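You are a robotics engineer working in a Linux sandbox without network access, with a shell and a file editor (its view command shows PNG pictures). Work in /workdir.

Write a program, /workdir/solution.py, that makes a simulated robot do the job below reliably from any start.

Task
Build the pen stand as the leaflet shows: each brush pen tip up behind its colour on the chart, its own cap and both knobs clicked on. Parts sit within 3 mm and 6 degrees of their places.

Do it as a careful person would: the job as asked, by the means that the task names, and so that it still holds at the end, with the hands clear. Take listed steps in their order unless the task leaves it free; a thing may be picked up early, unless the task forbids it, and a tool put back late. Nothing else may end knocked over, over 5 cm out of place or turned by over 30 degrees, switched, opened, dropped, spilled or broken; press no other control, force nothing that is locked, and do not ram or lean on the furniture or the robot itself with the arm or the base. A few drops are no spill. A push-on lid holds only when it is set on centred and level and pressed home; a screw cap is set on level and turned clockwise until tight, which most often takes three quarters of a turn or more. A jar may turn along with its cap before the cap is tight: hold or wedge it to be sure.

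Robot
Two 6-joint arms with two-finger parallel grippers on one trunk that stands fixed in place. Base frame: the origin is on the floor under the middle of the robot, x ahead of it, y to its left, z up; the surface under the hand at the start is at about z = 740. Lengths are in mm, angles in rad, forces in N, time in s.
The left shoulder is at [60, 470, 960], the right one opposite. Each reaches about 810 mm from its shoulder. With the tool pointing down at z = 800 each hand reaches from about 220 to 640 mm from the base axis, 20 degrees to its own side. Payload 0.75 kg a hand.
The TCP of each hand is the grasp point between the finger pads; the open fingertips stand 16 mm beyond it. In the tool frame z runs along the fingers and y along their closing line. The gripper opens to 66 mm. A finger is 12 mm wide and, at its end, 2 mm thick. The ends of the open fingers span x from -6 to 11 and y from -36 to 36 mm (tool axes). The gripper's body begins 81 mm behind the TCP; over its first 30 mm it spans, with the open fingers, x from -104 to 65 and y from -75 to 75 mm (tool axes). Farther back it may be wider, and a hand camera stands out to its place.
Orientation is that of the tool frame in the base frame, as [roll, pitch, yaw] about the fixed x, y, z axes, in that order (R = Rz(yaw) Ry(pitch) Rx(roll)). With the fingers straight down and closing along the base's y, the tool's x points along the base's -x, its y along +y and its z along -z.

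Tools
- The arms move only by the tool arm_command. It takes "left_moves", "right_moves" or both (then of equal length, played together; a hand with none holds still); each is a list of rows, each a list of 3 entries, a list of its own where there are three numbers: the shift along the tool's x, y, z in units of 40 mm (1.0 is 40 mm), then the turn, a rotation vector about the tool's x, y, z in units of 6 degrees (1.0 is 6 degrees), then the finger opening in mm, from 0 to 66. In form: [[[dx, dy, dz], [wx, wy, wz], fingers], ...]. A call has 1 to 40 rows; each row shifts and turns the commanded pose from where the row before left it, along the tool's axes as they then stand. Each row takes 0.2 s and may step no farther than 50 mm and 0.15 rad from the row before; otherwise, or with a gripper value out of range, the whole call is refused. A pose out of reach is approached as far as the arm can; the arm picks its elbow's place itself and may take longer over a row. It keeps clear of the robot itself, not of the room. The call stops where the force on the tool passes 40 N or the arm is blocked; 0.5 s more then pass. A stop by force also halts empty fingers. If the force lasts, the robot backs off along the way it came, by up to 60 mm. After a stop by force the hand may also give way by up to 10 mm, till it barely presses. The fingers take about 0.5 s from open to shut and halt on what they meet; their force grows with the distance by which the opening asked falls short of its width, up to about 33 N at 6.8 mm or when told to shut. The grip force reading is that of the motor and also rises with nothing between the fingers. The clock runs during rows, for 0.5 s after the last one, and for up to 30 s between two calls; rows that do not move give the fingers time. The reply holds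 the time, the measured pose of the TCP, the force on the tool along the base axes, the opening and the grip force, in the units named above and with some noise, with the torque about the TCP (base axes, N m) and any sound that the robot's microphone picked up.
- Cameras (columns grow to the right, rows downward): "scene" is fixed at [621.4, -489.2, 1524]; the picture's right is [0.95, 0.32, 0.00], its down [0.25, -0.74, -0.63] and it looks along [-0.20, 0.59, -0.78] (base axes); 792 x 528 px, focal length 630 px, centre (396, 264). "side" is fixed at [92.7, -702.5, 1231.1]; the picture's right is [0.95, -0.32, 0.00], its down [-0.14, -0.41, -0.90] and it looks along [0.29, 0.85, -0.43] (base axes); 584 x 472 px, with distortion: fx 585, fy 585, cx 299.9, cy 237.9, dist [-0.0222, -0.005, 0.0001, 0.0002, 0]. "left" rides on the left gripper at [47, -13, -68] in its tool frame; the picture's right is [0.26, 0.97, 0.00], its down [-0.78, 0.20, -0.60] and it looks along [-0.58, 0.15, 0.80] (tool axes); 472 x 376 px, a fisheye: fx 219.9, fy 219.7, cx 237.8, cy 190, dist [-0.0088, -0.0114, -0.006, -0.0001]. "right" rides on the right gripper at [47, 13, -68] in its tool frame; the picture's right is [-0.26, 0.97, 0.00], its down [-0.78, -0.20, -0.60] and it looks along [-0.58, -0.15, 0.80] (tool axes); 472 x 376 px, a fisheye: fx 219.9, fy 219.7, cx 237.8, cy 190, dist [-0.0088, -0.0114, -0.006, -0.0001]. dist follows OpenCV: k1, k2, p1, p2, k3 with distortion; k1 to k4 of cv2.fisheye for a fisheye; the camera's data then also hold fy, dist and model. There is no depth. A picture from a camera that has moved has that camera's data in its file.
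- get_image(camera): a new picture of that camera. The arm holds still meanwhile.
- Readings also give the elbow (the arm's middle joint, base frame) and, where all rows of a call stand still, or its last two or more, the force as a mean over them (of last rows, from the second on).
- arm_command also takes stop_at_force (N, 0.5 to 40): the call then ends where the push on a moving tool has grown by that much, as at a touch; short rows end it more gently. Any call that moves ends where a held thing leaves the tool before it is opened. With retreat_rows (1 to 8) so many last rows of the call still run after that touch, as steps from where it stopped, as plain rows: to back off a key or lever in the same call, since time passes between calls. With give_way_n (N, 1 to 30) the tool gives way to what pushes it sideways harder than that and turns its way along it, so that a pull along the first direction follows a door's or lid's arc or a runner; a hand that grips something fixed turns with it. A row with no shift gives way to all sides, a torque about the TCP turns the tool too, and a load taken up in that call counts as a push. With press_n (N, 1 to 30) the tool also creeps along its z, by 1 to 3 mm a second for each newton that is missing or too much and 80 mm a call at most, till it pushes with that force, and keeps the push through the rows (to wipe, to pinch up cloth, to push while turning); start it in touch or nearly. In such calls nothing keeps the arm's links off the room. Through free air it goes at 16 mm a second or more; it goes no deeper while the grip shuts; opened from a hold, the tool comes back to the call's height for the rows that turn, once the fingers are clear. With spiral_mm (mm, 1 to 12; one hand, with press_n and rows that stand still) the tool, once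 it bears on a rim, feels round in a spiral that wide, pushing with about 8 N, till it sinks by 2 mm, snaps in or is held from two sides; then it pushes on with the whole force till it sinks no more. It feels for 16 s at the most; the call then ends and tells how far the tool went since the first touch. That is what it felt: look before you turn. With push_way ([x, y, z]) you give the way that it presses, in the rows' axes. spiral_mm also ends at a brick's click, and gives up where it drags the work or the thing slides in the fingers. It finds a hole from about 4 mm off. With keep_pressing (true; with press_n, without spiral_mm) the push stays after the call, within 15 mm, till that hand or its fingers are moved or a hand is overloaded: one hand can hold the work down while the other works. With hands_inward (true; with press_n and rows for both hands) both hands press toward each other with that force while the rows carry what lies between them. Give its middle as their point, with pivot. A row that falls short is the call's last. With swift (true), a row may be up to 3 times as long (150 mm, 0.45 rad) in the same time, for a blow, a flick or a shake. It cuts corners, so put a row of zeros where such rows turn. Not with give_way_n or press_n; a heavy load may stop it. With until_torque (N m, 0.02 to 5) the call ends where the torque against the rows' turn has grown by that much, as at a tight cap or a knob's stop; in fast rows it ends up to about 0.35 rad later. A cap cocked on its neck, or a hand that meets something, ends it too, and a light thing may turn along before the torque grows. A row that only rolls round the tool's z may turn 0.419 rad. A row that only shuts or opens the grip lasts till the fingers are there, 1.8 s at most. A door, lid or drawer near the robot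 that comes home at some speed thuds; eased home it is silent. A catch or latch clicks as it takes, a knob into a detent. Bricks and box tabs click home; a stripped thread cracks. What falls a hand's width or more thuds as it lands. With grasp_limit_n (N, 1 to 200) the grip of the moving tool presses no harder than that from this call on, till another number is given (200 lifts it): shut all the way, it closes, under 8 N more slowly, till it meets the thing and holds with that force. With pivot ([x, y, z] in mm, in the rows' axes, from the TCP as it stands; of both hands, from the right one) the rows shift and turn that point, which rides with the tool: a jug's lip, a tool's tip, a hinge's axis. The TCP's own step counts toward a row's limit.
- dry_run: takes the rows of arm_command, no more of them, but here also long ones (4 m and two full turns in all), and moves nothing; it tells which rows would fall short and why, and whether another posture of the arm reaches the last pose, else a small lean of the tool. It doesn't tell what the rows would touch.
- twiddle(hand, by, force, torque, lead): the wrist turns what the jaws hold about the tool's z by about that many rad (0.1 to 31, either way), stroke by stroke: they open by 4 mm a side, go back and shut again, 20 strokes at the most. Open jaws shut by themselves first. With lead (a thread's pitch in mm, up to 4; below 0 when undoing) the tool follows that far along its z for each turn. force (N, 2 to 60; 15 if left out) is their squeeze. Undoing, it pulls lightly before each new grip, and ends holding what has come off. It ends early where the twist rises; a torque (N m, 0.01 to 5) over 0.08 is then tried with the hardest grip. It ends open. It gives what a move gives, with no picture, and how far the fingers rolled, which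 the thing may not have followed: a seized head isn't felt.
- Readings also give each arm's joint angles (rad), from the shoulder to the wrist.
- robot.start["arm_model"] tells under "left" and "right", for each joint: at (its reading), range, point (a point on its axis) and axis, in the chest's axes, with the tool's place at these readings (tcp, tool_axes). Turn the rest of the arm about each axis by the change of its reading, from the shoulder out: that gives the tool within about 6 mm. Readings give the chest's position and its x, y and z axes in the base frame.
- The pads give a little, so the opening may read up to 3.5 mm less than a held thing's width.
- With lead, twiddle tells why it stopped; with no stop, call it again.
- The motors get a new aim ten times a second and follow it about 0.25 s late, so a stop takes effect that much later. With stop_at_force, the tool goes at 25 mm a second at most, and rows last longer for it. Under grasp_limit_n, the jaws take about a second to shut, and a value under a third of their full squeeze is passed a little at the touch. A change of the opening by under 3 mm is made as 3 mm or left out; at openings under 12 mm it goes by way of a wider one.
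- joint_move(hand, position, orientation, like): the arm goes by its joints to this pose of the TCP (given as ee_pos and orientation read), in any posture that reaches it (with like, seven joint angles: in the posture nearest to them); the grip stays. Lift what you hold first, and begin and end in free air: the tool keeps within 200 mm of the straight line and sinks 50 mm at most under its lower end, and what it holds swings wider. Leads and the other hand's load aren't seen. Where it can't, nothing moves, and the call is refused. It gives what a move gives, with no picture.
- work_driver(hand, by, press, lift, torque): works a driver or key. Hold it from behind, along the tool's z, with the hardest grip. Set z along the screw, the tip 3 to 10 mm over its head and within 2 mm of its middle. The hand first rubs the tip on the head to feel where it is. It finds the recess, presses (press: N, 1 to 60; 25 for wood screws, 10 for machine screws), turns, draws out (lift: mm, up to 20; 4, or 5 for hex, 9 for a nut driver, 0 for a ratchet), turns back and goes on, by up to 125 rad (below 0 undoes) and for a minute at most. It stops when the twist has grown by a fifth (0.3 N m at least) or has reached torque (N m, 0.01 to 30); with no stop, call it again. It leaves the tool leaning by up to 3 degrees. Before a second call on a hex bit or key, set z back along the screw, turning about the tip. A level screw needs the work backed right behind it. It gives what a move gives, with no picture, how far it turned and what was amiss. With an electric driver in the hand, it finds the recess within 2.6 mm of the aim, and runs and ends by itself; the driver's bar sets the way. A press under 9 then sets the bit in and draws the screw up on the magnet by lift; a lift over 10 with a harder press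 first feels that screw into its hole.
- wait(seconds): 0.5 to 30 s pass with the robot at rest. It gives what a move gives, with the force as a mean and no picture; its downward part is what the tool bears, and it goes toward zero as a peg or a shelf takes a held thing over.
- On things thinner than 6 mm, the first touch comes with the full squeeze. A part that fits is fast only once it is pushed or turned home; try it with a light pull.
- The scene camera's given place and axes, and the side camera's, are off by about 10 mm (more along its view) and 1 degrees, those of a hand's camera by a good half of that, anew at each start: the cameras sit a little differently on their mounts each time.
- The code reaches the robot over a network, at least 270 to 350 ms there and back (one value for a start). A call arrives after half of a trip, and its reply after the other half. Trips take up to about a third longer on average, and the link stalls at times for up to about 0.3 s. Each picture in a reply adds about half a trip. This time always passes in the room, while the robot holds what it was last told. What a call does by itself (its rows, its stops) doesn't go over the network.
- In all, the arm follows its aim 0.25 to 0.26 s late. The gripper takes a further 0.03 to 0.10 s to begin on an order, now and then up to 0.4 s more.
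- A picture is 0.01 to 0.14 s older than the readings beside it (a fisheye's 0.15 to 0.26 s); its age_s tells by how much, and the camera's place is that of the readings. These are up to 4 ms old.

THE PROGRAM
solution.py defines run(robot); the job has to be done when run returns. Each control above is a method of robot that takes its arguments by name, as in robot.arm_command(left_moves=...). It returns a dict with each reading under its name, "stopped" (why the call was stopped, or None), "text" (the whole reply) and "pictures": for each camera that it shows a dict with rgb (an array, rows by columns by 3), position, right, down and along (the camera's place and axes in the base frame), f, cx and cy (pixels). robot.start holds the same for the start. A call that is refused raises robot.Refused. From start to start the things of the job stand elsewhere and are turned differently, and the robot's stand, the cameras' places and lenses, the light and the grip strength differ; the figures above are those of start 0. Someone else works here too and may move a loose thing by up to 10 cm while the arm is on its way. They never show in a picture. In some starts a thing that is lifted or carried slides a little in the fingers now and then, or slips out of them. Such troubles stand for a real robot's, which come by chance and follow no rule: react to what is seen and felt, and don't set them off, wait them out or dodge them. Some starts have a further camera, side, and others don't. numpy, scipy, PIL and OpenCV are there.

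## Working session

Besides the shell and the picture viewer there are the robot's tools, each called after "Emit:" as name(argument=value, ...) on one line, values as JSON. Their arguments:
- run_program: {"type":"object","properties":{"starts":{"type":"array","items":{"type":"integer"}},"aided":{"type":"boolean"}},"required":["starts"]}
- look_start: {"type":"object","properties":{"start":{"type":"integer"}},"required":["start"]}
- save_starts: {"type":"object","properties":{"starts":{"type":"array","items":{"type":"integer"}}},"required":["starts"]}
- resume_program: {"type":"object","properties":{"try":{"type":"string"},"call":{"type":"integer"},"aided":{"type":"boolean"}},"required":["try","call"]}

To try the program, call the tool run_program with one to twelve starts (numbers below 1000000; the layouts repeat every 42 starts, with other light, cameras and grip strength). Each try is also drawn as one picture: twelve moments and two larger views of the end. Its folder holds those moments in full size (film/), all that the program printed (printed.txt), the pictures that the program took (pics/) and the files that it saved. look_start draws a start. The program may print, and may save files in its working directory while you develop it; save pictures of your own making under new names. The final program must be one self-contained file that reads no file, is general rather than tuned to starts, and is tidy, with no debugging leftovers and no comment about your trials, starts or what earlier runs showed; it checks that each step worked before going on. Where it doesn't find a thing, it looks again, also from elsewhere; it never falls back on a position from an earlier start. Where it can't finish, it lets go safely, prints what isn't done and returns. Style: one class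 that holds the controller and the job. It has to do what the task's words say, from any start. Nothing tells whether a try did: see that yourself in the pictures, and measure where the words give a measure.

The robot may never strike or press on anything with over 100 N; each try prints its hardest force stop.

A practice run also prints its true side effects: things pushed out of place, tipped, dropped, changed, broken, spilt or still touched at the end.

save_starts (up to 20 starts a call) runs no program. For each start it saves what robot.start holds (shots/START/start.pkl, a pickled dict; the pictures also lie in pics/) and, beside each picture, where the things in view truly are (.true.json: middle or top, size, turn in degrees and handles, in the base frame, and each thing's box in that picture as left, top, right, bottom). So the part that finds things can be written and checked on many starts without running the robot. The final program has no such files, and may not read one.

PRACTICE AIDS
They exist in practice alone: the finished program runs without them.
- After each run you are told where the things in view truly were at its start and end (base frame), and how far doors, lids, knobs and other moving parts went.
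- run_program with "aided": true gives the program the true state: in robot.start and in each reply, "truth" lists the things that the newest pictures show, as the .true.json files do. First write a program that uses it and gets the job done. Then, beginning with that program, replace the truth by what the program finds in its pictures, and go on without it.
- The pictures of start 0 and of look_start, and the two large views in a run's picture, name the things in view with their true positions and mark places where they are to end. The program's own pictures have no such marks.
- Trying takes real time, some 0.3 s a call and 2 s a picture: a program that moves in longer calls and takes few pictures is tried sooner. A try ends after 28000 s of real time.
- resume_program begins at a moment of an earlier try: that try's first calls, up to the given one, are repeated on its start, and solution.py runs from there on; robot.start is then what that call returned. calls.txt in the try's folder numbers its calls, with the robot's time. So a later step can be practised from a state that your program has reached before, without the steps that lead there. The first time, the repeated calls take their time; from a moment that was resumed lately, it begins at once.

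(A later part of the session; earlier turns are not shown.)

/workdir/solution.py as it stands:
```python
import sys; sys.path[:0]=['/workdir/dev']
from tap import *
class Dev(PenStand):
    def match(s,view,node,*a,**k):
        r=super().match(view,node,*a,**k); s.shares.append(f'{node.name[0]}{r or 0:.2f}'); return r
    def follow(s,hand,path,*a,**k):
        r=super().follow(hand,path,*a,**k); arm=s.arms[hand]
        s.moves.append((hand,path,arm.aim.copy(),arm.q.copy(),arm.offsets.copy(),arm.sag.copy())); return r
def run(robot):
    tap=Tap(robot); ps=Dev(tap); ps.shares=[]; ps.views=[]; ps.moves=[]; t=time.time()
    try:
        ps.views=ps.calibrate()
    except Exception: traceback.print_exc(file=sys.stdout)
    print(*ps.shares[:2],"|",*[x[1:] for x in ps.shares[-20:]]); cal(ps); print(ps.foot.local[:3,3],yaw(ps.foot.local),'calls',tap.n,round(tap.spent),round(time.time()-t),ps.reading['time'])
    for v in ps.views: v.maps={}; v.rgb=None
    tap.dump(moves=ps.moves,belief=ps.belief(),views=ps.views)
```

```bash
cd /workdir; cat src/c_pictures.py src/d_filter.py
```

```text
# ---------------------------------------------------------------- pictures

def project(view, points):
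    """Pixels of points given in the axes of a fisheye camera."""
    lens = view.lens
    x, y, z = np.moveaxis(points, -1, 0)
    radius = np.hypot(x, y) + 1e-9
    angle = np.minimum(np.arctan2(radius, z), 1.35)
    scale = angle * np.polyval([*lens["dist"][::-1], 1], angle * angle) / radius
    return np.stack([lens["cx"] + lens["f"] * x * scale,
                     lens["cy"] + lens["fy"] * y * scale], -1)


def framed(view, pixels):
    """Which pixels lie well within the picture and its circle."""
    height, width = view.rgb.shape[:2]
    u, v = pixels[..., 0], pixels[..., 1]
    return ((u > 4) & (u < width - 5) & (v > 4) & (v < height - 5)
            & (np.hypot(u - view.lens["cx"], v - view.lens["cy"]) < 225))


def sample(image, pixels, how=cv2.INTER_LINEAR):
    pixels = np.float32(pixels)
    return cv2.remap(image, pixels[..., 0], pixels[..., 1], how)


def imaged(view, edges, pose):
    """Edge samples in the picture: pixels, outward normals, and how pixels follow a motion."""
    pixels = project(view, apply(pose, edges.points))
    slopes = np.stack([project(view, apply(pose, edges.points + step)) - pixels
                       for step in 0.01 * np.eye(3)], -1) / 0.01
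    along = unit(np.einsum("nij,nj->ni", slopes, edges.tangents))
    normals = along[:, ::-1] * (1, -1)
    normals *= np.sign(np.einsum("ni,nij,nj->n", normals, slopes, edges.outward))[:, None]
    return pixels, normals, np.concatenate([slopes, np.cross(edges.points[:, None], slopes)], 2)


def edge_offsets(view, pixels, normals, tints, reach):
    """How far out each edge truly lies, and how strong it is there."""
    steps = np.arange(-reach - 1, reach + 1.1, 0.5)
    across = pixels[:, None] + normals[:, None] * steps[:, None]
    along = (normals[:, ::-1] * (1, -1))[:, None]
    colours = sum(sample(view.rgb, across + d * along, cv2.INTER_CUBIC) for d in (-0.8, 0, 0.8))
    level = np.einsum("nsc,nc->ns", colours / 3, tints)
    drop = level[:, :-2] - level[:, 2:]
    before, here, after = drop[:, :-2], drop[:, 1:-1], drop[:, 2:]
    steps = steps[2:-2]
    peaks = here * ((here >= before) & (here >= after))
    best = np.arange(len(pixels)), np.argmax(peaks * np.exp(-(steps / reach) ** 2), 1)
    bend = np.minimum(before[best] - 2 * here[best] + after[best], -1e-6)
    between_steps = np.clip((before[best] - after[best]) / (2 * bend), -1, 1)
    return steps[best[1]] + 0.5 * between_steps, peaks[best]


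def slope_map(view, material, blur):
    """The way in which a material's tint drops at each pixel, about 1 long at an edge."""
    if (material, blur) not in view.maps:
        level = cv2.GaussianBlur(view.rgb @ np.float32(TINT[material]), (0, 0), blur)
        slope = -np.dstack([cv2.Sobel(level, -1, 1, 0), cv2.Sobel(level, -1, 0, 1)]) / 8
        view.maps[material, blur] = slope / (norm(slope, axis=2, keepdims=True) + 12 / blur)
    return view.maps[material, blur]


RANDOM = np.random.default_rng(0)


def rough_fit(view, edges, pose, cov):
    """The likely motion that lays the edges on the picture, by ever narrower random search."""
    pixels, normals, slopes = imaged(view, edges, pose)
    root = np.linalg.cholesky(cov)
    _, sizes, ways = np.linalg.svd((slopes @ root).reshape(-1, 6), full_matrices=False)
    sizes /= np.sqrt(len(pixels))
    if sizes[0] < 1.2:
        return np.zeros(6)
    root = root @ ways.T
    chosen = np.linspace(0, len(pixels) - 1, min(len(pixels), 110)).astype(int)
    count = int(np.clip(150 * np.prod(np.maximum(sizes / 1.5, 1)), 400, 15000))
    guesses = 1.3 * RANDOM.standard_normal((count, 6))
    for blur, scatter in ((2.5, 2.5), (2.5, 1.5), (1.2, 0.8), (1.2, 0.0)):
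        steps = guesses @ root.T
        turns = Rotation.from_rotvec(steps[:, 3:]).as_matrix()
        moved = edges.points[chosen] @ turns.transpose(0, 2, 1) + steps[:, None, :3]
        at = project(view, np.float32(apply(pose, moved)))
        score = -0.006 * (guesses ** 2).sum(1)
        for material in set(edges.materials[chosen]):
            mine = edges.materials[chosen] == material
            found = sample(slope_map(view, material, blur), at[:, mine])
            score += np.einsum("gni,ni->g", found, normals[chosen[mine]]) / len(chosen)
        best = guesses[np.argsort(-score)[:12]]
        noise = np.minimum(0.5, scatter / sizes) * RANDOM.standard_normal((40, 12, 6))
        guesses = np.r_[best, (best + noise).reshape(-1, 6)]
    return root @ best[0]


# Besides its motion, the fit of a thing allows for a small slip of the picture and for bloom.
SLIP_AND_BLOOM = np.diag(1 / np.array([0.15, 0.15, 0.35]) ** 2)
EDGE_NOISE = 0.5


def design_matrix(normals, slopes):
    return np.c_[np.einsum("ni,nij->nj", normals, slopes), normals, np.ones(len(normals))]


def information(design, weights):
    """What edges of these weights tell about the motion alone."""
    data = design.T @ (design * weights[:, None]) / EDGE_NOISE ** 2
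    return data[:6, :6] - data[:6, 6:] @ inv(data[6:, 6:] + SLIP_AND_BLOOM) @ data[6:, :6]


def fine_fit(view, edges, pose, cov, step):
    """Refines a motion. Also gives its information matrix and the share of edges found."""
    tints = np.array([TINT[material] for material in edges.materials])
    prior = block_diag(inv(cov), SLIP_AND_BLOOM) * EDGE_NOISE ** 2
    for reach in (4, 3, 2, 2):
        pixels, normals, slopes = imaged(view, edges, pose @ motion(step))
        offsets, strength = edge_offsets(view, pixels, normals, tints, reach)
        design, change = design_matrix(normals, slopes), np.zeros(9)
        for scale in (reach / 2, reach / 3, reach / 4):
            weights = (np.clip((strength - 3) / 10, 0, 1)
                       / (1 + ((offsets - design @ change) / scale) ** 2))
            change = np.linalg.solve(design.T @ (design * weights[:, None]) + prior,
                                     design.T @ (weights * offsets) - prior[:, :6] @ step)
        step = step + change[:6]
    change[6:] = np.clip(change[6:], -0.8, 0.8)
    found = (strength > 4) & (abs(offsets - design @ change) < 0.9)
    sides = sample(view.rgb, pixels[:, None] + normals[:, None] * np.array([[-2], [2]]))
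    burnt = ~found & (sides[..., :2].min((1, 2)) > 235)
    share = np.average(found, weights=edges.worth * (1 - 0.9 * burnt))
    return step, information(design, weights), share


def within(values, low, high, fringe):
    """1 from low to high, fading to 0 over a fringe."""
    return np.clip(1 + np.minimum(values - low, high - values) / fringe, 0, 1)


def likeness(view, material):
    """How much each pixel looks like a material, from 0 to 1."""
    if material not in view.maps:
        red, green, blue = rgb = np.moveaxis(view.rgb / view.cast, 2, 0)
        value = rgb.max(0)
        saturation = (value - rgb.min(0)) / (value + 15)
        if material == "cream":
            like = np.minimum((red + green) / 2 / np.percentile(value, 95), 1)
        elif material == "black":
            like = within(value / view.brightness, 0, 0.55, 0.25) * within(saturation, 0, 0.15, 0.1)
        else:
            hue = np.degrees(np.arctan2(0.866 * (green - blue), red - (green + blue) / 2))
            plain, burnt = (within((hue - low + 90) % 360 - 90, 0, high - low, 7)
                            * within(saturation, palest, fullest, 0.1)
                            for low, high, palest, fullest in HUES[material])
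            like = np.where(view.rgb.max(2) > 243, 0.8 * burnt, plain)
        view.maps[material] = np.float32(like)
    return view.maps[material]


# ---------------------------------------------------------------- the robot and its job

JOINT_ERROR = radians([1.2, 0.6, 0.6, 3.0, 2.0, 3.0])
MOUNT_ERROR = spread((4.5, 4.5, 8), 0.6)
WOBBLE = spread(0.5, 0.15)
MODEL_ERROR = spread(0.06, 0.05)

# A joint comes to rest at its aim plus its sag, and short of that by its friction.
SAG = radians([0.0, 0.5, 0.0, 0.0, 0.0, 0.0])
FRICTION = radians([0.1, 0.8, 0.5, 0.3, 0.3, 0.3])

# The part of the table that is searched.
CELL = 3.0
GRID = np.stack(np.meshgrid(np.arange(180, 820, CELL), np.arange(-560, 520, CELL), 0.0,
                            indexing="ij"), -1)[:, :, 0]


class PenStand:
    """The controller of both arms, and the job."""

    def __init__(self, robot):
        self.robot = robot
        self.cov = np.zeros((0, 0))
        self.nodes = []
        self.arms = {hand: self.new_arm(hand) for hand in HANDS}
        self.foot = self.new_node("foot", FOOT)
        self.pillars = [self.new_node("pillar", PILLAR) for _ in PILLAR_X]
        self.deck = self.new_node("deck", DECK)
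        self.knobs = [self.new_node("knob", KNOB) for _ in PILLAR_X]
        self.chart = self.new_node("chart", CHART)
        self.pens = [self.new_node(colour + " pen", PEN[colour]) for colour in COLOURS]
        self.caps = [self.new_node(colour + " cap", CAP[colour]) for colour in COLOURS]
        self.parts = [node for node in self.nodes if node.shape]
        self.furniture = [(solid(block(150, 900, -900, 900, TABLE, TABLE + 75), pitch=300),
                           np.eye(4))]
        self.lenses = {hand: robot.start["pictures"][hand] for hand in HANDS}
        self.reading = robot.start
        self.adopt(robot.start)

    # ------------------------------------------------------------ what is where

    def new_node(self, name, shape=None, parent=None, local=None, error=np.zeros(6)):
        """Adds six states to the filter: the pose of a thing in its parent's frame."""
        node = Record(name=name, shape=shape, parent=parent, local=local,
                      at=slice(len(self.cov), len(self.cov) + 6))
        self.cov = block_diag(self.cov, np.diag(error ** 2))
        self.nodes.append(node)
        return node

    def new_arm(self, hand):
        start, picture = self.robot.start, self.robot.start["pictures"][hand]
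        axes = np.array([picture[way] for way in ("right", "down", "along")]).T
        camera = frame(Rotation.from_matrix(axes).as_matrix(), picture["position"])
        q = self.read_joints(start, hand)
        mount = inv(forward(hand, q)) @ camera
        joints = self.new_node("joints", error=JOINT_ERROR)
        tool = self.new_node("tool", None, hand, np.eye(4), WOBBLE)
        return Record(
            q=q, width=OPEN, opening=OPEN, offsets=np.zeros(6), joints=joints,
            tool=tool, camera=self.new_node("camera", None, tool, mount, MOUNT_ERROR),
            aim=q, sag=SAG.copy(), holds=None)

    @staticmethod
    def read_joints(reading, hand):
        """The six joint angles, steadied by the finer reading of the tool's pose."""
        axes = Rotation.from_euler("xyz", reading[hand + "_orientation"]).as_matrix()
        read = frame(axes, reading[hand + "_ee_pos"])
        q = np.delete(reading[hand + "_joint angles"], 2)
        slopes, stiffness = jacobian(hand, q), np.diag(1 / spread(0.1, 0.03) ** 2)
        return q + np.linalg.solve(slopes.T @ stiffness @ slopes + np.eye(6) / 0.001 ** 2,
                                   slopes.T @ stiffness @ between(forward(hand, q), read))

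    def adopt(self, reading):
        for hand, arm in self.arms.items():
            arm.width = reading[hand + "_gripper_width"]
            self.suppose(hand, self.read_joints(reading, hand))

    def suppose(self, hand, q):
        """Takes an arm to stand at these readings. Its wobble fades as it moves."""
        arm = self.arms[hand]
        moved, arm.q = abs(q - arm.q).max(), q
        if moved > 0.0015:
            kept, at = 0.9 * np.exp(-moved / 0.6), arm.tool.at
            arm.tool.local = motion(kept * between(np.eye(4), arm.tool.local))
            self.cov[at] *= kept
            self.cov[:, at] *= kept
            self.loosen(arm.tool, np.sqrt(1 - kept ** 2) * WOBBLE)

    def pose(self, node):
        if node.parent is None:
            return node.local
        if node.parent in HANDS:
            arm = self.arms[node.parent]
            return forward(node.parent, arm.q + arm.offsets) @ node.local
        return self.pose(node.parent) @ node.local

    def sensitivity(self, node):
        """How a node's pose follows the states of the filter."""
        rows = np.zeros((6, len(self.cov)))
        if node.parent in HANDS:
            arm = self.arms[node.parent]
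            rows[:, arm.joints.at] = jacobian(node.parent, arm.q + arm.offsets)
        elif node.parent:
            rows = adjoint(inv(node.local)) @ self.sensitivity(node.parent)
        rows[:, node.at] += np.eye(6)
        return rows

    def relation(self, base, node):
        """A node's pose in another's frame, and how that follows the states."""
        pose = inv(self.pose(base)) @ self.pose(node)
        return pose, self.sensitivity(node) - adjoint(inv(pose)) @ self.sensitivity(base)

    def loosen(self, node, error):
        self.cov[node.at, node.at] += np.diag(error ** 2)

    def assume(self, node, parent, local, error):
        """Forgets what was known of a node and starts from a new guess."""
        node.parent, node.local = parent, local
        self.cov[node.at] = self.cov[:, node.at] = 0
        self.loosen(node, error)

    def correct(self, change):
        for arm in self.arms.values():
            arm.offsets = arm.offsets + change[arm.joints.at]
        for node in self.nodes:
            if node.local is not None:
                node.local = node.local @ motion(change[node.at])

    def narrow(self, rows, told):
        """Lessens the uncertainty by the information that a picture told about a pose."""
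        shared = rows @ self.cov
        cov = shared @ rows.T + np.diag(MODEL_ERROR ** 2)
        self.cov = self.cov - shared.T @ np.linalg.solve(np.eye(6) + told @ cov, told) @ shared
        self.cov = (self.cov + self.cov.T) / 2

    def belief(self):
        return (self.cov.copy(), [(node.parent, node.local) for node in self.nodes],
                [(arm.offsets, arm.q) for arm in self.arms.values()])

    def believe(self, belief):
        self.cov = belief[0].copy()
        for node, (parent, local) in zip(self.nodes, belief[1]):
            node.parent, node.local = parent, local
        for arm, (offsets, q) in zip(self.arms.values(), belief[2]):
            arm.offsets, arm.q = offsets, q

    def solids(self, but=(), seen_by=None):
        """The hands and all known parts as (solid, pose) pairs."""
        things = [(arm.tool, gripper(round(arm.width), hand != seen_by))
                  for hand, arm in self.arms.items()]
        things += [(part, part.shape.solid) for part in self.parts if part.local is not None]
        return [(body, self.pose(node)) for node, body in things if node not in but]

    # ------------------------------------------------------------ seeing

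    def take_view(self, hand):
        picture = self.robot.get_image(camera=hand)["pictures"][hand]
        return self.new_view(hand, picture, self.reading)

    def new_view(self, hand, picture, reading):
        rgb = cv2.GaussianBlur(np.float32(picture["rgb"]), (0, 0), 0.6)
        return Record(hand=hand, rgb=rgb, lens=picture, reading=reading, maps={},
                      pose=self.pose(self.arms[hand].camera))

    def prepare(self, view):
        """Readies a view for a search: where hands do not block it, and the table's colour."""
        self.adopt(view.reading)
        view.pose = self.pose(self.arms[view.hand].camera)
        height, width = view.rgb.shape[:2]
        pixels = np.dstack(np.meshgrid(np.arange(0, width, 4), np.arange(0, height, 4))) + 1.5
        flat = (pixels - (view.lens["cx"], view.lens["cy"])) / view.lens["f"]
        angle = norm(flat, axis=2, keepdims=True)
        rays = np.dstack([unit(flat) * np.sin(angle), np.cos(angle)]).reshape(-1, 3)
        hands = gather(self.solids(self.parts, view.hand))
        blocked = hidden(view.pose[:3, 3], apply(view.pose, 400 * rays), hands)
        free = np.float32(framed(view, pixels) & ~blocked.reshape(angle.shape[:2]))
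        free = cv2.erode(free, np.ones((3, 3)))
        downward = (rays @ view.pose[2, :3] < -0.7).reshape(free.shape)
        table = np.median(view.rgb[1::4, 1::4][(free > 0) & downward], axis=0)
        view.brightness, view.cast = table.mean(), table / table.mean()
        view.free, view.maps = cv2.resize(free, (width, height)), {}

    def outline(self, view, node, pose):
        """The edges of a node, at a pose in the camera's frame, that the picture can show."""
        eye = inv(pose)[:3, 3]
        arm = self.arms[view.hand]
        groups = node.shape.edges(eye) if node.shape else finger_edges(arm.width)
        if not groups:
            return None
        points, tangents, outward = (np.vstack([g[k] for g in groups]) for k in range(3))
        materials = np.concatenate([[g[3]] * len(g[0]) for g in groups])
        aside = np.cross(tangents, points - eye)
        keep = framed(view, project(view, apply(pose, points)))
        keep &= norm(aside, axis=1) > 0.15 * norm(points - eye, axis=1)
        aside = unit(aside) * np.sign((aside * outward).sum(1, keepdims=True))
        aside *= 2.2 * norm(points - eye, axis=1, keepdims=True) / view.lens["f"]
        if node.shape and node.shape.round:
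            keep &= ~hidden(eye, points + aside, gather([(node.shape.solid, np.eye(4))]))
        others, world = gather(self.solids([node], view.hand)), self.pose(arm.camera) @ pose
        for side in (aside, -aside):
            keep[keep] &= ~hidden(apply(world, eye), apply(world, (points + side)[keep]), others)
        if keep.sum() < 10:
            return None
        return Record(points=points[keep], tangents=tangents[keep], outward=outward[keep],
                      materials=materials[keep], worth=1 - 0.8 * (materials[keep] == "white"))

    def match(self, view, node, enough=0.55):
        """Fits a node to a picture and, if it fits, learns from that.

        Gives the share of its edges that were found, or None if it is out of sight.
        """
        camera, before = self.arms[view.hand].camera, self.belief()
        for last in (False, True):
            pose, rows = self.relation(camera, node)
            cov = rows @ self.cov @ rows.T + np.diag(MODEL_ERROR ** 2)
            edges, fits = self.outline(view, node, pose), []
            guesses = [rough_fit(view, edges, pose, cov) if edges and not last else np.zeros(6)]
            if node in (self.foot, self.deck) and cov[0, 0] > 4 ** 2 and not last:
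                # A row of holes also fits when it is one hole off.
                guesses += [guesses[0] + (pitch, 0, 0, 0, 0, 0) for pitch in (-32, 32)]
            for step in guesses:
                if step.any():
                    edges = self.outline(view, node, pose @ motion(step))
                if edges:
                    fits.append(fine_fit(view, edges, pose, cov, step))
            if not fits:
                self.believe(before)
                return None
            step, told, share = max(fits, key=lambda fit: fit[2])
            pull = np.linalg.solve(cov, step)
            if share < enough or step @ pull > 40:
                self.believe(before)
                return min(share, enough - 0.01)
            self.correct(self.cov @ rows.T @ pull)
            if (abs(step) < spread(3, 1.5)).all():
                break
        self.narrow(rows, told)
        return share
```

```bash
cd /workdir; cat src/e_motion.py src/f_find.py src/z_run.py build.py
```

```text
    # ------------------------------------------------------------ moving

    def order(self, hand, aims, pace=35.0, **options):
        """Leads the motors' aim through joint angles. Gives why it stopped, if it did."""
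        arm = self.arms[hand]
        rows, trail = [], [arm.aim]
        for aim in aims:
            for q in subdivided(hand, trail[-1], aim, pace):
                step = between(forward(hand, trail[-1]), forward(hand, q))
                rows.append([list(step[:3] / 40), list(np.degrees(step[3:]) / 6), arm.opening])
                trail.append(q)
        for first in range(0, len(rows), 40):
            self.reading = self.robot.arm_command(**{hand + "_moves": rows[first:first + 40]},
                                                  **options)
            self.adopt(self.reading)
            if self.reading["stopped"]:
                arm.aim = arm.q - arm.sag
                return self.reading["stopped"]
        arm.aim = trail[-1]
        return None

    def follow(self, hand, path, pace=35.0, **options):
        """Goes through true joint angles, aiming past each by what sag and friction take."""
        arm = self.arms[hand]
        q, aims, way = arm.q, [arm.aim], np.zeros(6)
        for goal in path:
            change, q = goal - arm.offsets - q, goal - arm.offsets
            way = np.where(abs(change) > 0.0005, np.sign(change), way)
            aims.append(np.where(way, q - arm.sag + way * FRICTION, arm.aim))
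        stopped = self.order(hand, aims[1:] + aims[-1:], pace, **options)
        if not stopped:
            arm.sag += np.where(way, 0.5 * (arm.q - q), 0) * (pace < 15)
            arm.sag = np.clip(arm.sag, arm.q - arm.aim - 1.5 * FRICTION,
                              arm.q - arm.aim + 1.5 * FRICTION)
        return stopped

    def posture(self, hand):
        return self.arms[hand].q + self.arms[hand].offsets

    def glide(self, hand, goal, pace=20.0, **options):
        """Takes the tool straight to a pose."""
        tool = self.arms[hand].tool
        start = self.pose(tool)
        step = between(start, goal)
        count = int(max(abs(step / spread(12, 4)))) + 1
        path = [inverse(hand, start @ motion(step * k / count) @ inv(tool.local), REACH + 7)
                for k in range(1, count + 1)]
        if any(q is None for q in path):
            raise Trouble(f"the {hand} arm cannot go straight there")
        return self.follow(hand, path, pace, **options)

    def set_fingers(self, hand, opening, **options):
        arm = self.arms[hand]
        arm.opening = float(opening)
        self.order(hand, [arm.aim] * 3, **options)

    def surroundings(self, hand, but=()):
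        """All that a hand and its load must keep off."""
        arm = self.arms[hand]
        return gather(self.solids(but=[arm.tool, arm.holds, *but]) + self.furniture)

    def moving_solid(self, hand):
        arm = self.arms[hand]
        load = [(arm.holds.shape.solid, arm.holds.local)] if arm.holds else []
        return gather([(gripper(round(max(arm.width, arm.opening))), np.eye(4))] + load)

    def raised(self, hand, q, height):
        """A posture with the tool higher up, and drawn in where the reach ends."""
        tool = shift(z=height) @ forward(hand, q)
        wrist = apply(tool, (0, 0, -WRIST_TO_TCP)) - shoulder(hand)
        flat = np.hypot(*wrist[:2])
        room = np.sqrt(max((REACH - 10) ** 2 - wrist[2] ** 2, 0))
        higher = inverse(hand, shift(*wrist[:2] * min(room / flat - 1, 0)) @ tool)
        if higher is None or abs(higher - q).max() > 1:
            return q - (0, height / 500, 0, 0, 0, 0)
        return higher

    def route(self, hand, goal):
        """A way through joint angles that keeps off everything, or None."""
        start, body, scene = self.posture(hand), self.moving_solid(hand), self.surroundings(hand)
        ends = [forward(hand, q) for q in (start, goal)]
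        near = [clearance(body, end, scene) - 1.5 for end in ends]

        @lru_cache(maxsize=None)
        def free(a, b):
            for q in subdivided(hand, np.array(a), np.array(b), 18):
                tool = forward(hand, q)
                needed = min(18, *(gap + 0.1 * norm(tool[:3, 3] - end[:3, 3])
                                   for gap, end in zip(near, ends)))
                if clearance(body, tool, scene) < needed:
                    return False
            return True

        heights = sorted(product((0, 40, 90, 160, 240), repeat=2), key=sum)
        for detour, (first, second) in product(([], [rest_posture(hand)]), heights):
            path = [start, self.raised(hand, start, first), *detour,
                    self.raised(hand, goal, second), goal]
            if all(free(tuple(a), tuple(b)) for a, b in zip(path, path[1:])):
                return [q for last, q in zip(path, path[1:]) if abs(q - last).max() > 1e-4]
        return None

    def travel(self, hand, goal):
        """Goes to a posture through free air, after the other hand has made way if need be."""
        path = self.route(hand, goal)
        if path is None and abs(self.posture(OTHER[hand]) - rest_posture(OTHER[hand])).max() > 0.1:
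            aside = self.route(OTHER[hand], rest_posture(OTHER[hand]))
            if aside:
                self.follow(OTHER[hand], aside)
                path = self.route(hand, goal)
        if path is None:
            raise Trouble(f"no free way for the {hand} hand")
        stopped = self.follow(hand, path)
        if stopped:
            raise Trouble(f"the {hand} hand was stopped: {stopped}")

    def rest(self, hand):
        if abs(self.posture(hand) - rest_posture(hand)).max() > 0.1:
            self.travel(hand, rest_posture(hand))

    # ------------------------------------------------------------ choosing where to look from

    def gaze(self, hand, point, heading, lean, roll, reach):
        """The tool's pose that has a point this far off, in the free part of the picture."""
        ahead = apply(self.arms[hand].camera.local, reach * unit(np.array([0, -0.4, 1])))
        return shift(*point) @ pointing(heading, lean, roll) @ shift(*-ahead)

    def vantage(self, hand, point, nodes, doubt, reaches, rolls=(0,), keep_off=()):
        """The posture from which a picture of these nodes leaves the least doubt, or None."""
        arm, belief, start = self.arms[hand], self.belief(), self.posture(hand)
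        body = self.moving_solid(hand)
        scene = gather([(self.surroundings(hand), np.eye(4)), *keep_off])
        view = Record(hand=hand, lens=self.lenses[hand], rgb=self.lenses[hand]["rgb"])
        toward = np.degrees(np.arctan2(*(point - shoulder(hand))[1::-1]))
        best, least = None, np.inf
        for swing, lean, roll in product(range(-90, 91, 30), (10, 30, 48, 64), rolls):
            for reach in reaches:
                tool = self.gaze(hand, point, toward + swing, lean, roll, reach)
                q = inverse(hand, tool)
                if (q is not None and apply(tool, body.cloud)[:, 2].min() > TABLE + 55
                        and clearance(body, tool, scene) > 22):
                    break
            else:
                continue
            self.suppose(hand, q - arm.offsets)
            for node in nodes:
                pose, rows = self.relation(arm.camera, node)
                edges = self.outline(view, node, pose)
                if edges:
                    design = design_matrix(*imaged(view, edges, pose)[1:])
                    self.narrow(rows, information(design, 0.5 * edges.worth))
            cost = doubt() + 0.08 * abs(q - start).max()
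            self.believe(belief)
            if cost < least:
                best, least = q, cost
        return best

    # ------------------------------------------------------------ finding things

    def overview(self, hand, x, y, reach=270):
        """A picture from high above a place on the table."""
        point = np.array([x, y, TABLE])
        heading = np.degrees(np.arctan2(*(point - shoulder(hand))[1::-1])) / 2
        for lean in range(0, 60, 8):
            q = inverse(hand, self.gaze(hand, point, heading, lean, 0, reach), REACH - 25)
            if q is not None:
                self.travel(hand, q)
                return self.take_view(hand)
        raise Trouble(f"the {hand} hand cannot look there")

    def evidence(self, views, material, height):
        """Over a grid on the table: how much the views show a material at this height."""
        total, count = np.zeros((2, *GRID.shape[:2]), np.float32)
        for view in views:
            if ("grid", height) not in view.maps:
                pixels = project(view, np.float32(apply(inv(view.pose), GRID + (0, 0, height))))
                view.maps["grid", height] = pixels, sample(view.free, pixels)
            pixels, free = view.maps["grid", height]
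            total += sample(likeness(view, material), pixels) * free
            count += free
        return total / (count + 0.3)

    def candidates(self, shape, views, count):
        """Resting poses in which a shape agrees with the colours in the views, best first."""
        levels, found = {}, []
        for rest in shape.rests:
            upright = shape.round and rest[2, 2] > 0.9
            yaws = [0] if upright else radians(np.arange(0, 360, 10 if shape.round else 3))
            scores = np.zeros((len(yaws), *GRID.shape[:2]), np.float32)
            for score, yaw in zip(scores, yaws):
                for material, weight, points in shape.spots:
                    for x, y, z in apply(turn("z", yaw) @ rest, points):
                        level = material, TABLE + 6 * max(round(z / 6), 0)
                        if level not in levels:
                            levels[level] = np.pad(self.evidence(views, *level), 60)
                        i, j = 60 + round(x / CELL), 60 + round(y / CELL)
                        score += (weight / len(points)
                                  * levels[level][i:i + len(score), j:j + score.shape[1]])
            best = scores.max(0)
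            peaks = np.argwhere((best == cv2.dilate(best, np.ones((7, 7)))) & (best > 0.08))
            found += [(best[i, j], shift(*GRID[i, j, :2], TABLE)
                       @ turn("z", yaws[scores[:, i, j].argmax()]) @ rest) for i, j in peaks]
        return sorted(found, key=lambda pair: -pair[0])[:count]

    def rematch(self, view, node, enough=0.55):
        """Fits a node to an earlier picture."""
        self.adopt(view.reading)
        share = self.match(view, node, enough)
        view.pose = self.pose(self.arms[view.hand].camera)
        return share

    def survey(self):
        """Pictures of the whole table."""
        views = []
        for hand in sorted(HANDS, key=lambda hand: abs(self.pose(self.arms[hand].tool)[1, 3])):
            self.rest(OTHER[hand])
            for x, y in ((620, 100), (470, 70), (310, 90), (310, 320), (470, 330), (620, 330)):
                views.append(self.overview(hand, x, -SIDE[hand] * y))
        return views

    def fit_fingers(self, hand, views):
        """Places a camera by its own fingers, in the mean of its pictures, where glare fades."""
        view = self.new_view(hand, self.lenses[hand], self.reading)
        view.rgb = np.mean([view.rgb] + [v.rgb for v in views if v.hand == hand], 0)
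        for enough in (0.95, 0.9, 0.85, 0.8, 0.7):
            if (self.match(view, self.arms[hand].tool, enough) or 0) >= enough:
                return

    def find_foot(self, views):
        """Looks for the foot picture by picture, as these do not agree before calibration."""
        results = []
        for view in views:
            self.prepare(view)
            before = self.belief()
            for (_, pose), flip in product(self.candidates(FOOT, [view], 2), (0, 1)):
                guess = pose @ turn("z", flip * np.pi) @ shift(y=-2 * ROW_Y * flip)
                self.assume(self.foot, None, guess, spread((14, 14, 0.5), (0.2, 0.2, 3)))
                share = self.match(view, self.foot, 0.85) or 0
                pose, _ = self.relation(self.arms[view.hand].camera, self.foot)
                edges = self.outline(view, self.foot, pose)
                if share >= 0.85 and edges and len(edges.points) > 200:
                    results.append((share, self.belief()))
                self.believe(before)
            if results and max(share for share, _ in results) > 0.97:
                break
        if results:
            self.believe(max(results, key=lambda result: result[0])[1])
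        self.adopt(self.reading)
        return bool(results)

    def calibrate(self):
        """Surveys the table, and learns the robot's errors from its fingers and from the foot."""
        views = self.survey()
        for hand in HANDS:
            self.fit_fingers(hand, views)
        unknown = self.cov.copy()
        if not self.find_foot(views[7:8] + views[1:2] + views):
            for hand, x, y in product(HANDS, (400, 540), (-100, 30, 160)):
                self.rest(OTHER[hand])
                if self.find_foot([self.overview(hand, x, y, 240)]):
                    break
            else:
                raise Trouble("the foot is not to be seen")
        for view in sorted(views, key=lambda view: norm((view.pose - self.foot.local)[:3, 3])):
            self.rematch(view, self.foot, 0.95)
        self.adopt(self.reading)
        close = []
        for hand in (views[-1].hand, views[0].hand):
            at = self.arms[hand].joints.at
            self.rest(OTHER[hand])
            for reach in (240, 200, 170, 170):
                q = self.vantage(hand, self.pose(self.foot)[:3, 3], [self.foot],
                                 lambda: np.linalg.slogdet(self.cov[at, at])[1],
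                                 (reach, reach + 60), rolls=(-70, 0, 70))
                if q is not None:
                    self.travel(hand, q)
                    close.append(self.take_view(hand))
                    self.match(close[-1], self.foot, 0.8)
        # A second pass, starting near the answer, is free of the first one's rough guesses.
        self.cov = unknown
        self.loosen(self.foot, spread((20, 20, 0.5), (0.2, 0.2, 4)))
        for view in close + views:
            self.rematch(view, self.foot, 0.8)
        for view in views:
            self.prepare(view)
        self.adopt(self.reading)
        return views

    def find(self, part, views):
        """Searches pictures for a part that lies or stands somewhere. Gives whether it is there."""
        part.parent = part.local = None
        others = gather(self.solids())
        results = []
        for score, pose in self.candidates(part.shape, views, 14):
            middle = apply(pose, part.shape.solid.cloud.mean(0))
            if distance(middle[None], others)[0] < 2 or len(results) == 5:
                continue
            before = self.belief()
            self.assume(part, None, pose, resting_error(part.shape, pose, 3, 4))
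            shares = []
            for view in sorted(views, key=lambda view: norm(view.pose[:3, 3] - middle)):
                share = self.rematch(view, part, 0.6) if len(shares) < 4 else None
                shares += [] if share is None else [share]
            agreement = sum(sorted(shares)[-3:]) / (min(len(shares), 3) + 0.2)
            results.append((agreement + score, agreement, score, self.belief()))
            self.believe(before)
        self.results = results
        results = [result for result in results if result[1] > 0.55]
        if results:
            self.believe(max(results, key=lambda result: result[0])[-1])
        self.adopt(self.reading)
        return bool(results)

def run(robot):
    PenStand(robot).build()
import glob,sys
s=''.join(open(f).read() for f in sorted(glob.glob('/workdir/src/[a-y]_*.py')))
s=s.rstrip('\n')+'\n\n\n'+open('/workdir/src/z_run.py').read()
open('/workdir/dev/core.py','w').write(s)
if len(sys.argv)>1: open('/workdir/solution.py','w').write(s)
print(len(s.splitlines()),'lines')
```

```bash
cd /workdir; cat dev/findtest.py dev/tap.py dev/dbg.py util.py solution.py; python3 build.py; ls shots | head -70 | tr '\n' ' '; ls shots/0; cat shots/0/pics/*scene.true.json 2>/dev/null | head -c 3000
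```

```text
import sys; sys.path[:0]=['/workdir/dev']
from tap import *
import glob
RUNS=sys.argv[1:] or [r.split('/')[-2] for r in sorted(glob.glob('/workdir/runs/*/cal.pkl'))]
NAME={'pen stand foot':'foot','pen deck':'deck','colour chart':'chart','pillar knob':'knob','pillar':'pillar'}
def nm(n): return NAME.get(n) or n.split()[0]+(' cap' if n.endswith('cap') else ' pen')
def setup(run):
    D=load(run); ps=PenStand(Replay(D)); views=ps.calibrate(); return D,ps,views
def mid(p,ps): c=p.shape.solid.cloud; return apply(ps.pose(p),(c.min(0)+c.max(0))/2)
if __name__=='__main__':
  for run in RUNS:
    D,ps,views=setup(run); tr=D['start']['truth']; tr=tr['things'] if isinstance(tr,dict) else tr
    g=mid(ps.foot,ps)-tr[0]['centre']; t=time.time(); out=[]
    for p in [ps.deck,ps.chart,*ps.pens,*ps.pillars,*ps.knobs,*ps.caps]:
        ok=ps.find(p,views); R=sorted(ps.results,key=lambda r:-r[0]); T=[np.array(x['centre']) for x in tr if nm(x['name'])==p.name]
        e=min([norm(mid(p,ps)-g-c) for c in T],default=-1) if ok else 99
        lying='L' if ok and abs(ps.pose(p)[2,2])<.5 and 'pen' not in p.name else ''
        out.append(f"{p.name[:3]}{lying} {R[0][1]:.1f}+{R[0][2]:.1f}"+(f" !{e:.0f}" if e>3.5 else '') if R else p.name+' NONE')
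    print(run[4:],round(time.time()-t),*out,sep='|')
    pickle.dump({p.name+str(i):ps.pose(p) for i,p in enumerate(ps.parts) if p.local is not None},open(f'/workdir/runs/{run}/found.pkl','wb'))
import sys; sys.path[:0]=['/workdir','/workdir/dev']
import pickle, time, traceback
from dbg import *
class Tap:
    def __init__(s,robot): s.robot=robot; s.start=robot.start; s.Refused=robot.Refused; s.log=[]; s.n=0; s.spent=0
    def __getattr__(s,name):
        def call(**kw):
            t=time.time(); r=getattr(s.robot,name)(**kw); s.n+=1; s.spent+=time.time()-t
            c=dict(r)
            if c.get('pictures'): c['pictures']={k:{**p,'rgb':cv2.imencode('.png',p['rgb'])[1]} for k,p in c['pictures'].items()}
            s.log.append((name,kw,c)); return r
        return call
    def dump(s,**more): pickle.dump(dict(start=s.start,log=s.log,**more),open('log.pkl','wb'))
def load(run):
    D=pickle.load(open(f'/workdir/runs/{run}/log.pkl','rb')); return D
def unpack(r):
    r=dict(r)
    if r.get('pictures'): r['pictures']={k:{**p,'rgb':cv2.imdecode(p['rgb'],1)} for k,p in r['pictures'].items()}
    return r
class Replay:
    class Refused(Exception): pass
    def __init__(s,D): s.start=D['start']; s.log=D['log']; s.n=0
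    def __getattr__(s,name):
        def call(**kw):
            if s.n>=len(s.log): raise EOFError
            n,k,r=s.log[s.n]; s.n+=1
            assert n==name,(s.n,n,name)
            return unpack(r)
        return call
import sys; sys.path[:0]=['/workdir','/workdir/dev']
import util, pickle, time
from core import *
import core
np.set_printoptions(precision=2,suppress=True,linewidth=170)
def draw(ps,view,nodes,k=2,im=None):
    if im is None: im=cv2.resize(np.ascontiguousarray(view.lens['rgb']),None,fx=k,fy=k,interpolation=cv2.INTER_CUBIC)
    for n in nodes:
        if n.local is None: continue
        pose,_=ps.relation(ps.arms[view.hand].camera,n); e=ps.outline(view,n,pose)
        if e is None: continue
        px,nr,_=imaged(view,e,pose); o,st=edge_offsets(view,px,nr,np.array([TINT[m] for m in e.materials]),2)
        for p,a,b in zip(px,o,st):
            cv2.circle(im,tuple(np.int32(np.round(((p+.5)*k-.5)*4))),4,(0,255,0) if b>4 and abs(a)<1 else (255,0,255),-1,cv2.LINE_AA,2)
    return im
def cal(ps):
    for h,a in ps.arms.items():
        sd=np.sqrt(np.diag(ps.cov))
        print(h,'off',np.degrees(a.offsets),'sd',np.degrees(sd[a.joints.at]),'cam',a.camera.local[:3,3],sd[a.camera.at][:3])
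def yaw(T): return np.degrees(np.arctan2(T[1,0],T[0,0]))
import pickle, json, numpy as np, cv2
def load(s): return pickle.load(open(f'/workdir/shots/{s}/start.pkl','rb'))
def truth(s,cam='scene'): return json.load(open(f'/workdir/shots/{s}/pics/000_{cam}.true.json'))['things']
def save(name,rgb,k=1):
    if k!=1: rgb=cv2.resize(rgb,None,fx=k,fy=k,interpolation=cv2.INTER_CUBIC)
    cv2.imwrite(f'/workdir/v/{name}.png',np.ascontiguousarray(rgb[...,::-1]))
def proj(p,X):
    X=np.asarray(X,float)-p['position']
    x,y,z=X@p['right'],X@p['down'],X@p['along']
    if p.get('model')=='fisheye':
        r=np.hypot(x,y)+1e-9; t=np.arctan2(r,z); k=p['dist']
        d=t*(1+k[0]*t**2+k[1]*t**4+k[2]*t**6+k[3]*t**8)/r
        return np.stack([p['cx']+p['f']*x*d,p['cy']+p['fy']*y*d],-1)
    x,y=x/z,y/z
    if 'dist' in p:
        k=p['dist']; r2=x*x+y*y; d=1+k[0]*r2+k[1]*r2*r2+k[4]*r2**3
        x,y=x*d+2*k[2]*x*y+k[3]*(r2+2*x*x),y*d+k[2]*(r2+2*y*y)+2*k[3]*x*y
    return np.stack([p['cx']+p['f']*x,p['cy']+p.get('fy',p['f'])*y],-1)
def ortho(p,z=752,x0=180,x1=800,y0=-520,y1=500,res=1.0):
    xs=np.arange(x1,x0,-res); ys=np.arange(y1,y0,-res)
    X=np.stack([np.repeat(xs[:,None],len(ys),1),np.repeat(ys[None],len(xs),0),np.full((len(xs),len(ys)),z)],-1)
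    uv=proj(p,X).astype(np.float32)
    return cv2.remap(p['rgb'],uv[...,0],uv[...,1],cv2.INTER_CUBIC)
def pics(run,tag=None):
    L=pickle.load(open(f'/workdir/runs/{run}/log.pkl','rb'))
    out=[]
    for e in L:
        if e[0]=='pic' and (tag is None or e[2]==tag):
            p=e[3]['pictures'][e[1]]; p['cam']=e[1]; p['tag']=e[2]; p['r']=e[4]; p['truth']=e[3].get('truth'); out.append(p)
    return out
def grid(name,ims,n,k=1):
    ims=list(ims); h=max(i.shape[0] for i in ims); w=max(i.shape[1] for i in ims)
    ims=[np.pad(i,((0,h-i.shape[0]),(0,w-i.shape[1]),(0,0))) for i in ims]
    while len(ims)%n: ims.append(np.zeros_like(ims[0]))
    save(name,np.vstack([np.hstack(ims[i:i+n]) for i in range(0,len(ims),n)]),k)
import sys; sys.path[:0]=['/workdir/dev']
from tap import *
class Dev(PenStand):
    def match(s,view,node,*a,**k):
        r=super().match(view,node,*a,**k); s.shares.append(f'{node.name[0]}{r or 0:.2f}'); return r
    def follow(s,hand,path,*a,**k):
        r=super().follow(hand,path,*a,**k); arm=s.arms[hand]
        s.moves.append((hand,path,arm.aim.copy(),arm.q.copy(),arm.offsets.copy(),arm.sag.copy())); return r
def run(robot):
    tap=Tap(robot); ps=Dev(tap); ps.shares=[]; ps.views=[]; ps.moves=[]; t=time.time()
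    try:
        ps.views=ps.calibrate()
    except Exception: traceback.print_exc(file=sys.stdout)
    print(*ps.shares[:2],"|",*[x[1:] for x in ps.shares[-20:]]); cal(ps); print(ps.foot.local[:3,3],yaw(ps.foot.local),'calls',tap.n,round(tap.spent),round(time.time()-t),ps.reading['time'])
    for v in ps.views: v.maps={}; v.rgb=None
    tap.dump(moves=ps.moves,belief=ps.belief(),views=ps.views)
1150 lines
0 1 10 11 12 13 14 15 16 17 18 19 2 20 21 22 23 24 25 26 27 28 29 3 30 31 32 33 34 35 36 37 38 39 4 40 41 42 43 44 45 46 47 48 49 5 50 51 52 53 54 55 56 57 58 59 6 7 8 9 pics
start.pkl
{"time_s": 0.0, "things": [{"name": "pen stand foot", "centre": [468.0, 84.0, 752.0], "size": [294.0, 76.0, 24.0], "yaw": -91.0, "tilt": 0, "foot_top_z": [740.0, 764.0], "box": [359, 213, 461, 377]}, {"name": "pillar", "centre": [360.0, -270.0, 776.0], "size": [18.0, 18.0, 72.0], "yaw": 94.0, "tilt": 0, "foot_top_z": [740.0, 811.0], "box": [237, 460, 258, 489]}, {"name": "pillar", "centre": [529.0, -232.0, 776.0], "size": [18.0, 18.0, 72.0], "yaw": -72.0, "tilt": 0, "foot_top_z": [740.0, 811.0], "box": [380, 472, 395, 500]}, {"name": "pen deck", "centre": [371.0, -77.0, 756.0], "size": [290.0, 32.0, 8.0], "yaw": -88.0, "tilt": 0, "foot_top_z": [752.0, 760.0], "box": [268, 275, 358, 453]}, {"name": "colour chart", "centre": [559.0, 287.0, 765.0], "size": [224.0, 3.0, 40.0], "yaw": -86.0, "tilt": 0, "foot_top_z": [745.0, 785.0], "box": [487, 156, 510, 260]}, {"name": "red brush pen", "centre": [318.0, 236.0, 759.0], "size": [14.0, 14.0, 137.0], "yaw": -78.0, "tilt": 90, "foot_top_z": [751.0, 766.0], "box": [356, 195, 395, 205]}, {"name": "orange brush pen", "centre": [296.0, 342.0, 759.0], "size": [14.0, 14.0, 137.0], "yaw": -78.0, "tilt": 90, "foot_top_z": [751.0, 766.0], "box": [328, 152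, 402, 163]}, {"name": "yellow brush pen", "centre": [332.0, 165.0, 759.0], "size": [14.0, 14.0, 137.0], "yaw": -78.0, "tilt": 90, "foot_top_z": [751.0, 766.0], "box": [309, 222, 391, 235]}, {"name": "green brush pen", "centre": [303.0, 307.0, 759.0], "size": [14.0, 14.0, 137.0], "yaw": -78.0, "tilt": 90, "foot_top_z": [751.0, 766.0], "box": [343, 166, 400, 177]}, {"name": "blue brush pen", "centre": [289.0, 377.0, 759.0], "size": [14.0, 14.0, 137.0], "yaw": -78.0, "tilt": 90, "foot_top_z": [751.0, 766.0], "box": [331, 140, 403, 151]}, {"name": "purple brush pen", "centre": [325.0, 200.0, 759.0], "size": [14.0, 14.0, 137.0], "yaw": -78.0, "tilt": 90, "foot_top_z": [751.0, 766.0], "box": [313, 209, 392, 220]}, {"name": "pink brush pen", "centre": [311.0, 271.0, 759.0], "size": [14.0, 14.0, 137.0], "yaw": -78.0, "tilt": 90, "foot_top_z": [751.0, 766.0], "box": [362, 181, 397, 191]}, {"name": "pillar knob", "centre": [530.0, -108.0, 765.0], "size": [19.0, 19.0, 18.0], "yaw": -93.0, "tilt": 0, "foot_top_z": [756.0, 774.0], "box": [410, 394, 424, 411]}, {"name": "pillar knob", "centre": [526.0, -168.0, 765.0], "size": [19.0, 19.0, 18.0], "yaw": -93.0, "tilt": 0, "foot_top_z": [756.0, 774.0], "box": [394, 433, 408, 451]}, {"name": "red brush pen cap", "centre": [272.0, -7.0, 768.0], "size": [17.0, 17.0, 36.0], "yaw": -97.0, "tilt": 0, "foot_top_z": [750.0, 786.0], "box": [266, 285, 280, 307]}, {"name": "orange brush pen cap", "centre": [272.0, -121.0, 758.0], "size": [17.0, 17.0, 36.0], "yaw": 157.0, "tilt": 90, "foot_top_z": [750.0, 767.0], "box": [232, 349, 248, 376]}]}
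```

View /workdir/start0/pics/000_scene.png

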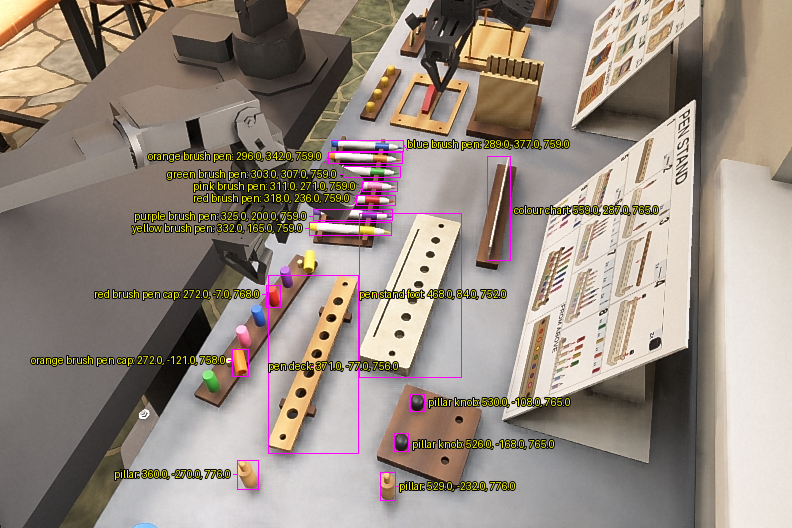

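```bash
cd /workdir; export OMP_NUM_THREADS=1; time python3 dev/findtest.py
```

```text
start0|11|dec 0.9+0.7|cha 0.8+0.7|red 0.8+0.8|ora 0.8+0.7 !4|yel 0.9+0.7|gre 0.9+0.8 !5|blu 0.8+0.7 !4|pur 0.9+0.7 !4|pin 0.9+0.7 !4|pil 0.8+0.8 !4|pil 0.8+0.8|kno 0.9+1.2|kno 0.9+1.2|red 0.7+0.7|ora 0.4+0.6 !99|yelL 0.9+0.7|gre 0.9+0.7|blu 0.9+0.7|pur 0.9+0.7|pin 0.7+0.6
start11|11|dec 0.9+0.4|cha 0.8+0.9|red 0.9+0.7|ora 0.9+0.4|yel 0.9+0.5 !4|gre 0.9+0.8|blu 0.9+0.8|pur 0.9+0.8|pin 0.9+0.4 !35|pil 0.8+0.7|pil 0.7+0.7|kno 0.9+0.9|kno 0.9+0.8|red 0.9+0.7|ora 0.9+0.8 !4|yel 0.9+0.7|gre 0.9+0.7|blu 0.9+0.8|pur 0.9+0.7|pinL 0.7+0.7
start14|11|dec 0.9+0.7|cha 0.8+0.8|red 0.8+0.7|ora 0.9+0.5 !4|yel 0.9+0.7|gre 0.8+0.8 !4|blu 0.8+0.7 !4|pur 0.9+0.7|pin 0.8+0.7|pil 0.8+0.8 !4|pil 0.8+0.8 !4|kno 0.9+1.1|kno 0.9+1.1|red 0.9+0.7|oraL 0.9+0.7|yel 0.9+0.7|gre 0.9+0.8|blu 0.9+0.7|pur 0.9+0.7|pin 0.8+0.7
start19|11|dec 0.9+0.3|cha 0.8+0.9|red 0.8+0.6|ora 0.9+0.3 !4|yel 0.4+0.5 !99|gre 0.9+0.7 !5|blu 0.9+0.7 !5|pur 0.8+0.7 !4|pin 0.8+0.4|pil 0.8+0.7 !5|pil 0.8+0.6|kno 0.9+0.8|kno 0.9+0.8|redL 0.9+0.8|ora 0.7+0.6|yelL 0.9+0.8|gre 0.9+0.7|blu 0.9+0.7|pur 0.9+0.8|pin 0.7+0.6
start24|11|dec 0.9+0.5|cha 0.7+0.9|red 0.8+0.7 !4|ora 0.8+0.4 !4|yel 0.8+0.5|gre 0.8+0.8 !4|blu 0.8+0.8 !4|pur 0.8+0.8 !4|pin 0.8+0.5 !4|pil 0.8+0.8 !5|pil 0.8+0.7 !4|kno 0.9+1.0|kno 0.9+0.9|red 0.9+0.7 !4|ora 0.8+0.6|yelL 0.9+0.8|gre 0.9+0.8|blu 0.9+0.7|pur 0.9+0.8|pin 0.7+0.7
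start27|10|dec 0.9+0.7|cha 0.8+0.7|red 0.9+0.8|ora 0.9+0.7 !5|yel 0.9+0.8 !4|gre 0.9+0.8|blu 0.9+0.8 !6|pur 0.9+0.8|pin 0.8+0.7|pil 0.8+0.8|pil 0.8+0.8|kno 0.9+1.2|kno 0.9+1.2|red 0.8+0.7|ora 0.7+0.7|yel 0.7+0.6|gre 0.9+0.7|blu 0.9+0.6|pur 0.9+0.6|pinL 0.6+0.7
start3|11|dec 0.9+0.5|cha 0.8+0.8|red 0.8+0.7|ora 0.8+0.4|yel 0.8+0.7 !4|gre 0.8+0.7|blu 0.8+0.7|pur 0.8+0.8 !4|pin 0.7+0.6|pil 0.7+0.7 !4|pil 0.5+0.7 !99|kno 0.9+1.1 !4|kno 0.9+1.1 !4|red 0.8+0.7 !4|ora 0.8+0.6 !5|yel 0.8+0.7|greL 0.9+0.7|blu 0.9+0.8|pur 0.9+0.8|pin 0.7+0.7
start30|11|dec 0.9+0.6|cha 0.8+0.9|red 0.9+0.6|ora 0.5+0.6 !99|yel 0.8+0.6|gre 0.9+0.7|blu 0.8+0.6 !4|pur 0.9+0.7|pin 0.9+0.5 !35|pil 0.8+0.7|pil 0.8+0.7|kno 0.9+1.1|kno 0.9+1.1|red 0.8+0.7|ora 0.7+0.7|yel 0.9+0.6|greL 0.9+0.8|blu 0.9+0.6|pur 0.9+0.7|pin 0.5+0.7 !99
start5|11|dec 0.9+0.7|cha 0.8+0.8|red 0.9+0.7|ora 0.4+0.5 !99|yel 0.9+0.6|gre 0.9+0.8 !5|blu 0.9+0.7 !6|pur 0.9+0.8 !4|pin 0.9+0.5 !5|pil 0.8+0.8 !5|pil 0.8+0.7 !4|kno 0.9+1.2 !4|kno 0.9+1.1 !5|red 0.9+0.8 !5|ora 0.9+0.7 !5|yel 0.9+0.6|gre 0.9+0.8|blu 0.9+0.7|pur 0.9+0.7|pinL 0.6+0.6
start9|10|dec 0.9+0.5|cha 0.8+0.9|red 0.9+0.7|ora 0.9+0.6|yel 0.9+0.7 !4|gre 0.9+0.8|blu 0.9+0.8 !4|pur 0.9+0.8|pin 0.8+0.7|pilL 0.9+0.8|pil 0.8+0.7|kno 0.9+1.1|kno 0.9+1.1|red 0.9+0.8|oraL 0.9+0.9|yel 0.9+0.7|gre 0.9+0.8|blu 0.9+0.8|pur 0.9+0.8|pin 0.8+0.6
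real	2m19.422s
user	2m17.378s
sys	0m2.508s
```

```bash
cd /workdir; for d in runs/009_*; do echo $d $(stat -c '%y' $d/log.pkl | cut -c12-19) $(ls $d | tr '\n' ' ') $(tail -1 $d/printed.txt); done; head -12 runs/009_start3/calls.txt | cut -c1-200; nproc
```

```text
runs/009_start14 14:37:52 cal.pkl calls.txt film film.png found.pkl log.pkl pics printed.txt solution.py [456.62 46.28 763.2 ] -86.57422233776148 calls 44 46 50 80.2
runs/009_start19 14:37:51 cal.pkl calls.txt film film.png found.pkl log.pkl pics printed.txt solution.py [554.86 102.76 764.12] -88.69924098829448 calls 43 47 50 84.1
runs/009_start24 14:37:54 cal.pkl calls.txt film film.png found.pkl log.pkl pics printed.txt solution.py [560.05 95.68 764.81] -94.10967270268695 calls 43 47 52 85.3
runs/009_start27 14:37:44 cal.pkl calls.txt film film.png found.pkl log.pkl pics printed.txt solution.py [461.75 64.32 763.51] -88.76884426310426 calls 43 51 55 93.2
runs/009_start3 14:37:43 cal.pkl calls.txt film film.png found.pkl log.pkl pics printed.txt solution.py [509.92 38.68 763.67] 88.64944007614342 calls 43 50 54 88.2
runs/009_start30 14:37:55 cal.pkl calls.txt film film.png found.pkl log.pkl pics printed.txt solution.py [478.9 97.5 763.92] 92.6107214891006 calls 44 49 53 88.4
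runs/009_start5 14:37:41 cal.pkl calls.txt film film.png found.pkl log.pkl pics printed.txt solution.py [513.03 117.25 763.78] -86.90492723420296 calls 43 47 52 83.2
runs/009_start9 14:37:47 cal.pkl calls.txt film film.png found.pkl log.pkl pics printed.txt solution.py [516.58 -28.62 764.58] -85.40998368814869 calls 43 51 58 93.5
1 1.8 s arm_command
2 4.7 s arm_command
3 5.1 s get_image
4 7.2 s arm_command
5 7.5 s get_image
6 9.6 s arm_command
7 10.0 s get_image
8 12.8 s arm_command
9 13.2 s get_image
10 15.4 s arm_command
11 15.8 s get_image
12 17.9 s arm_command
2
```

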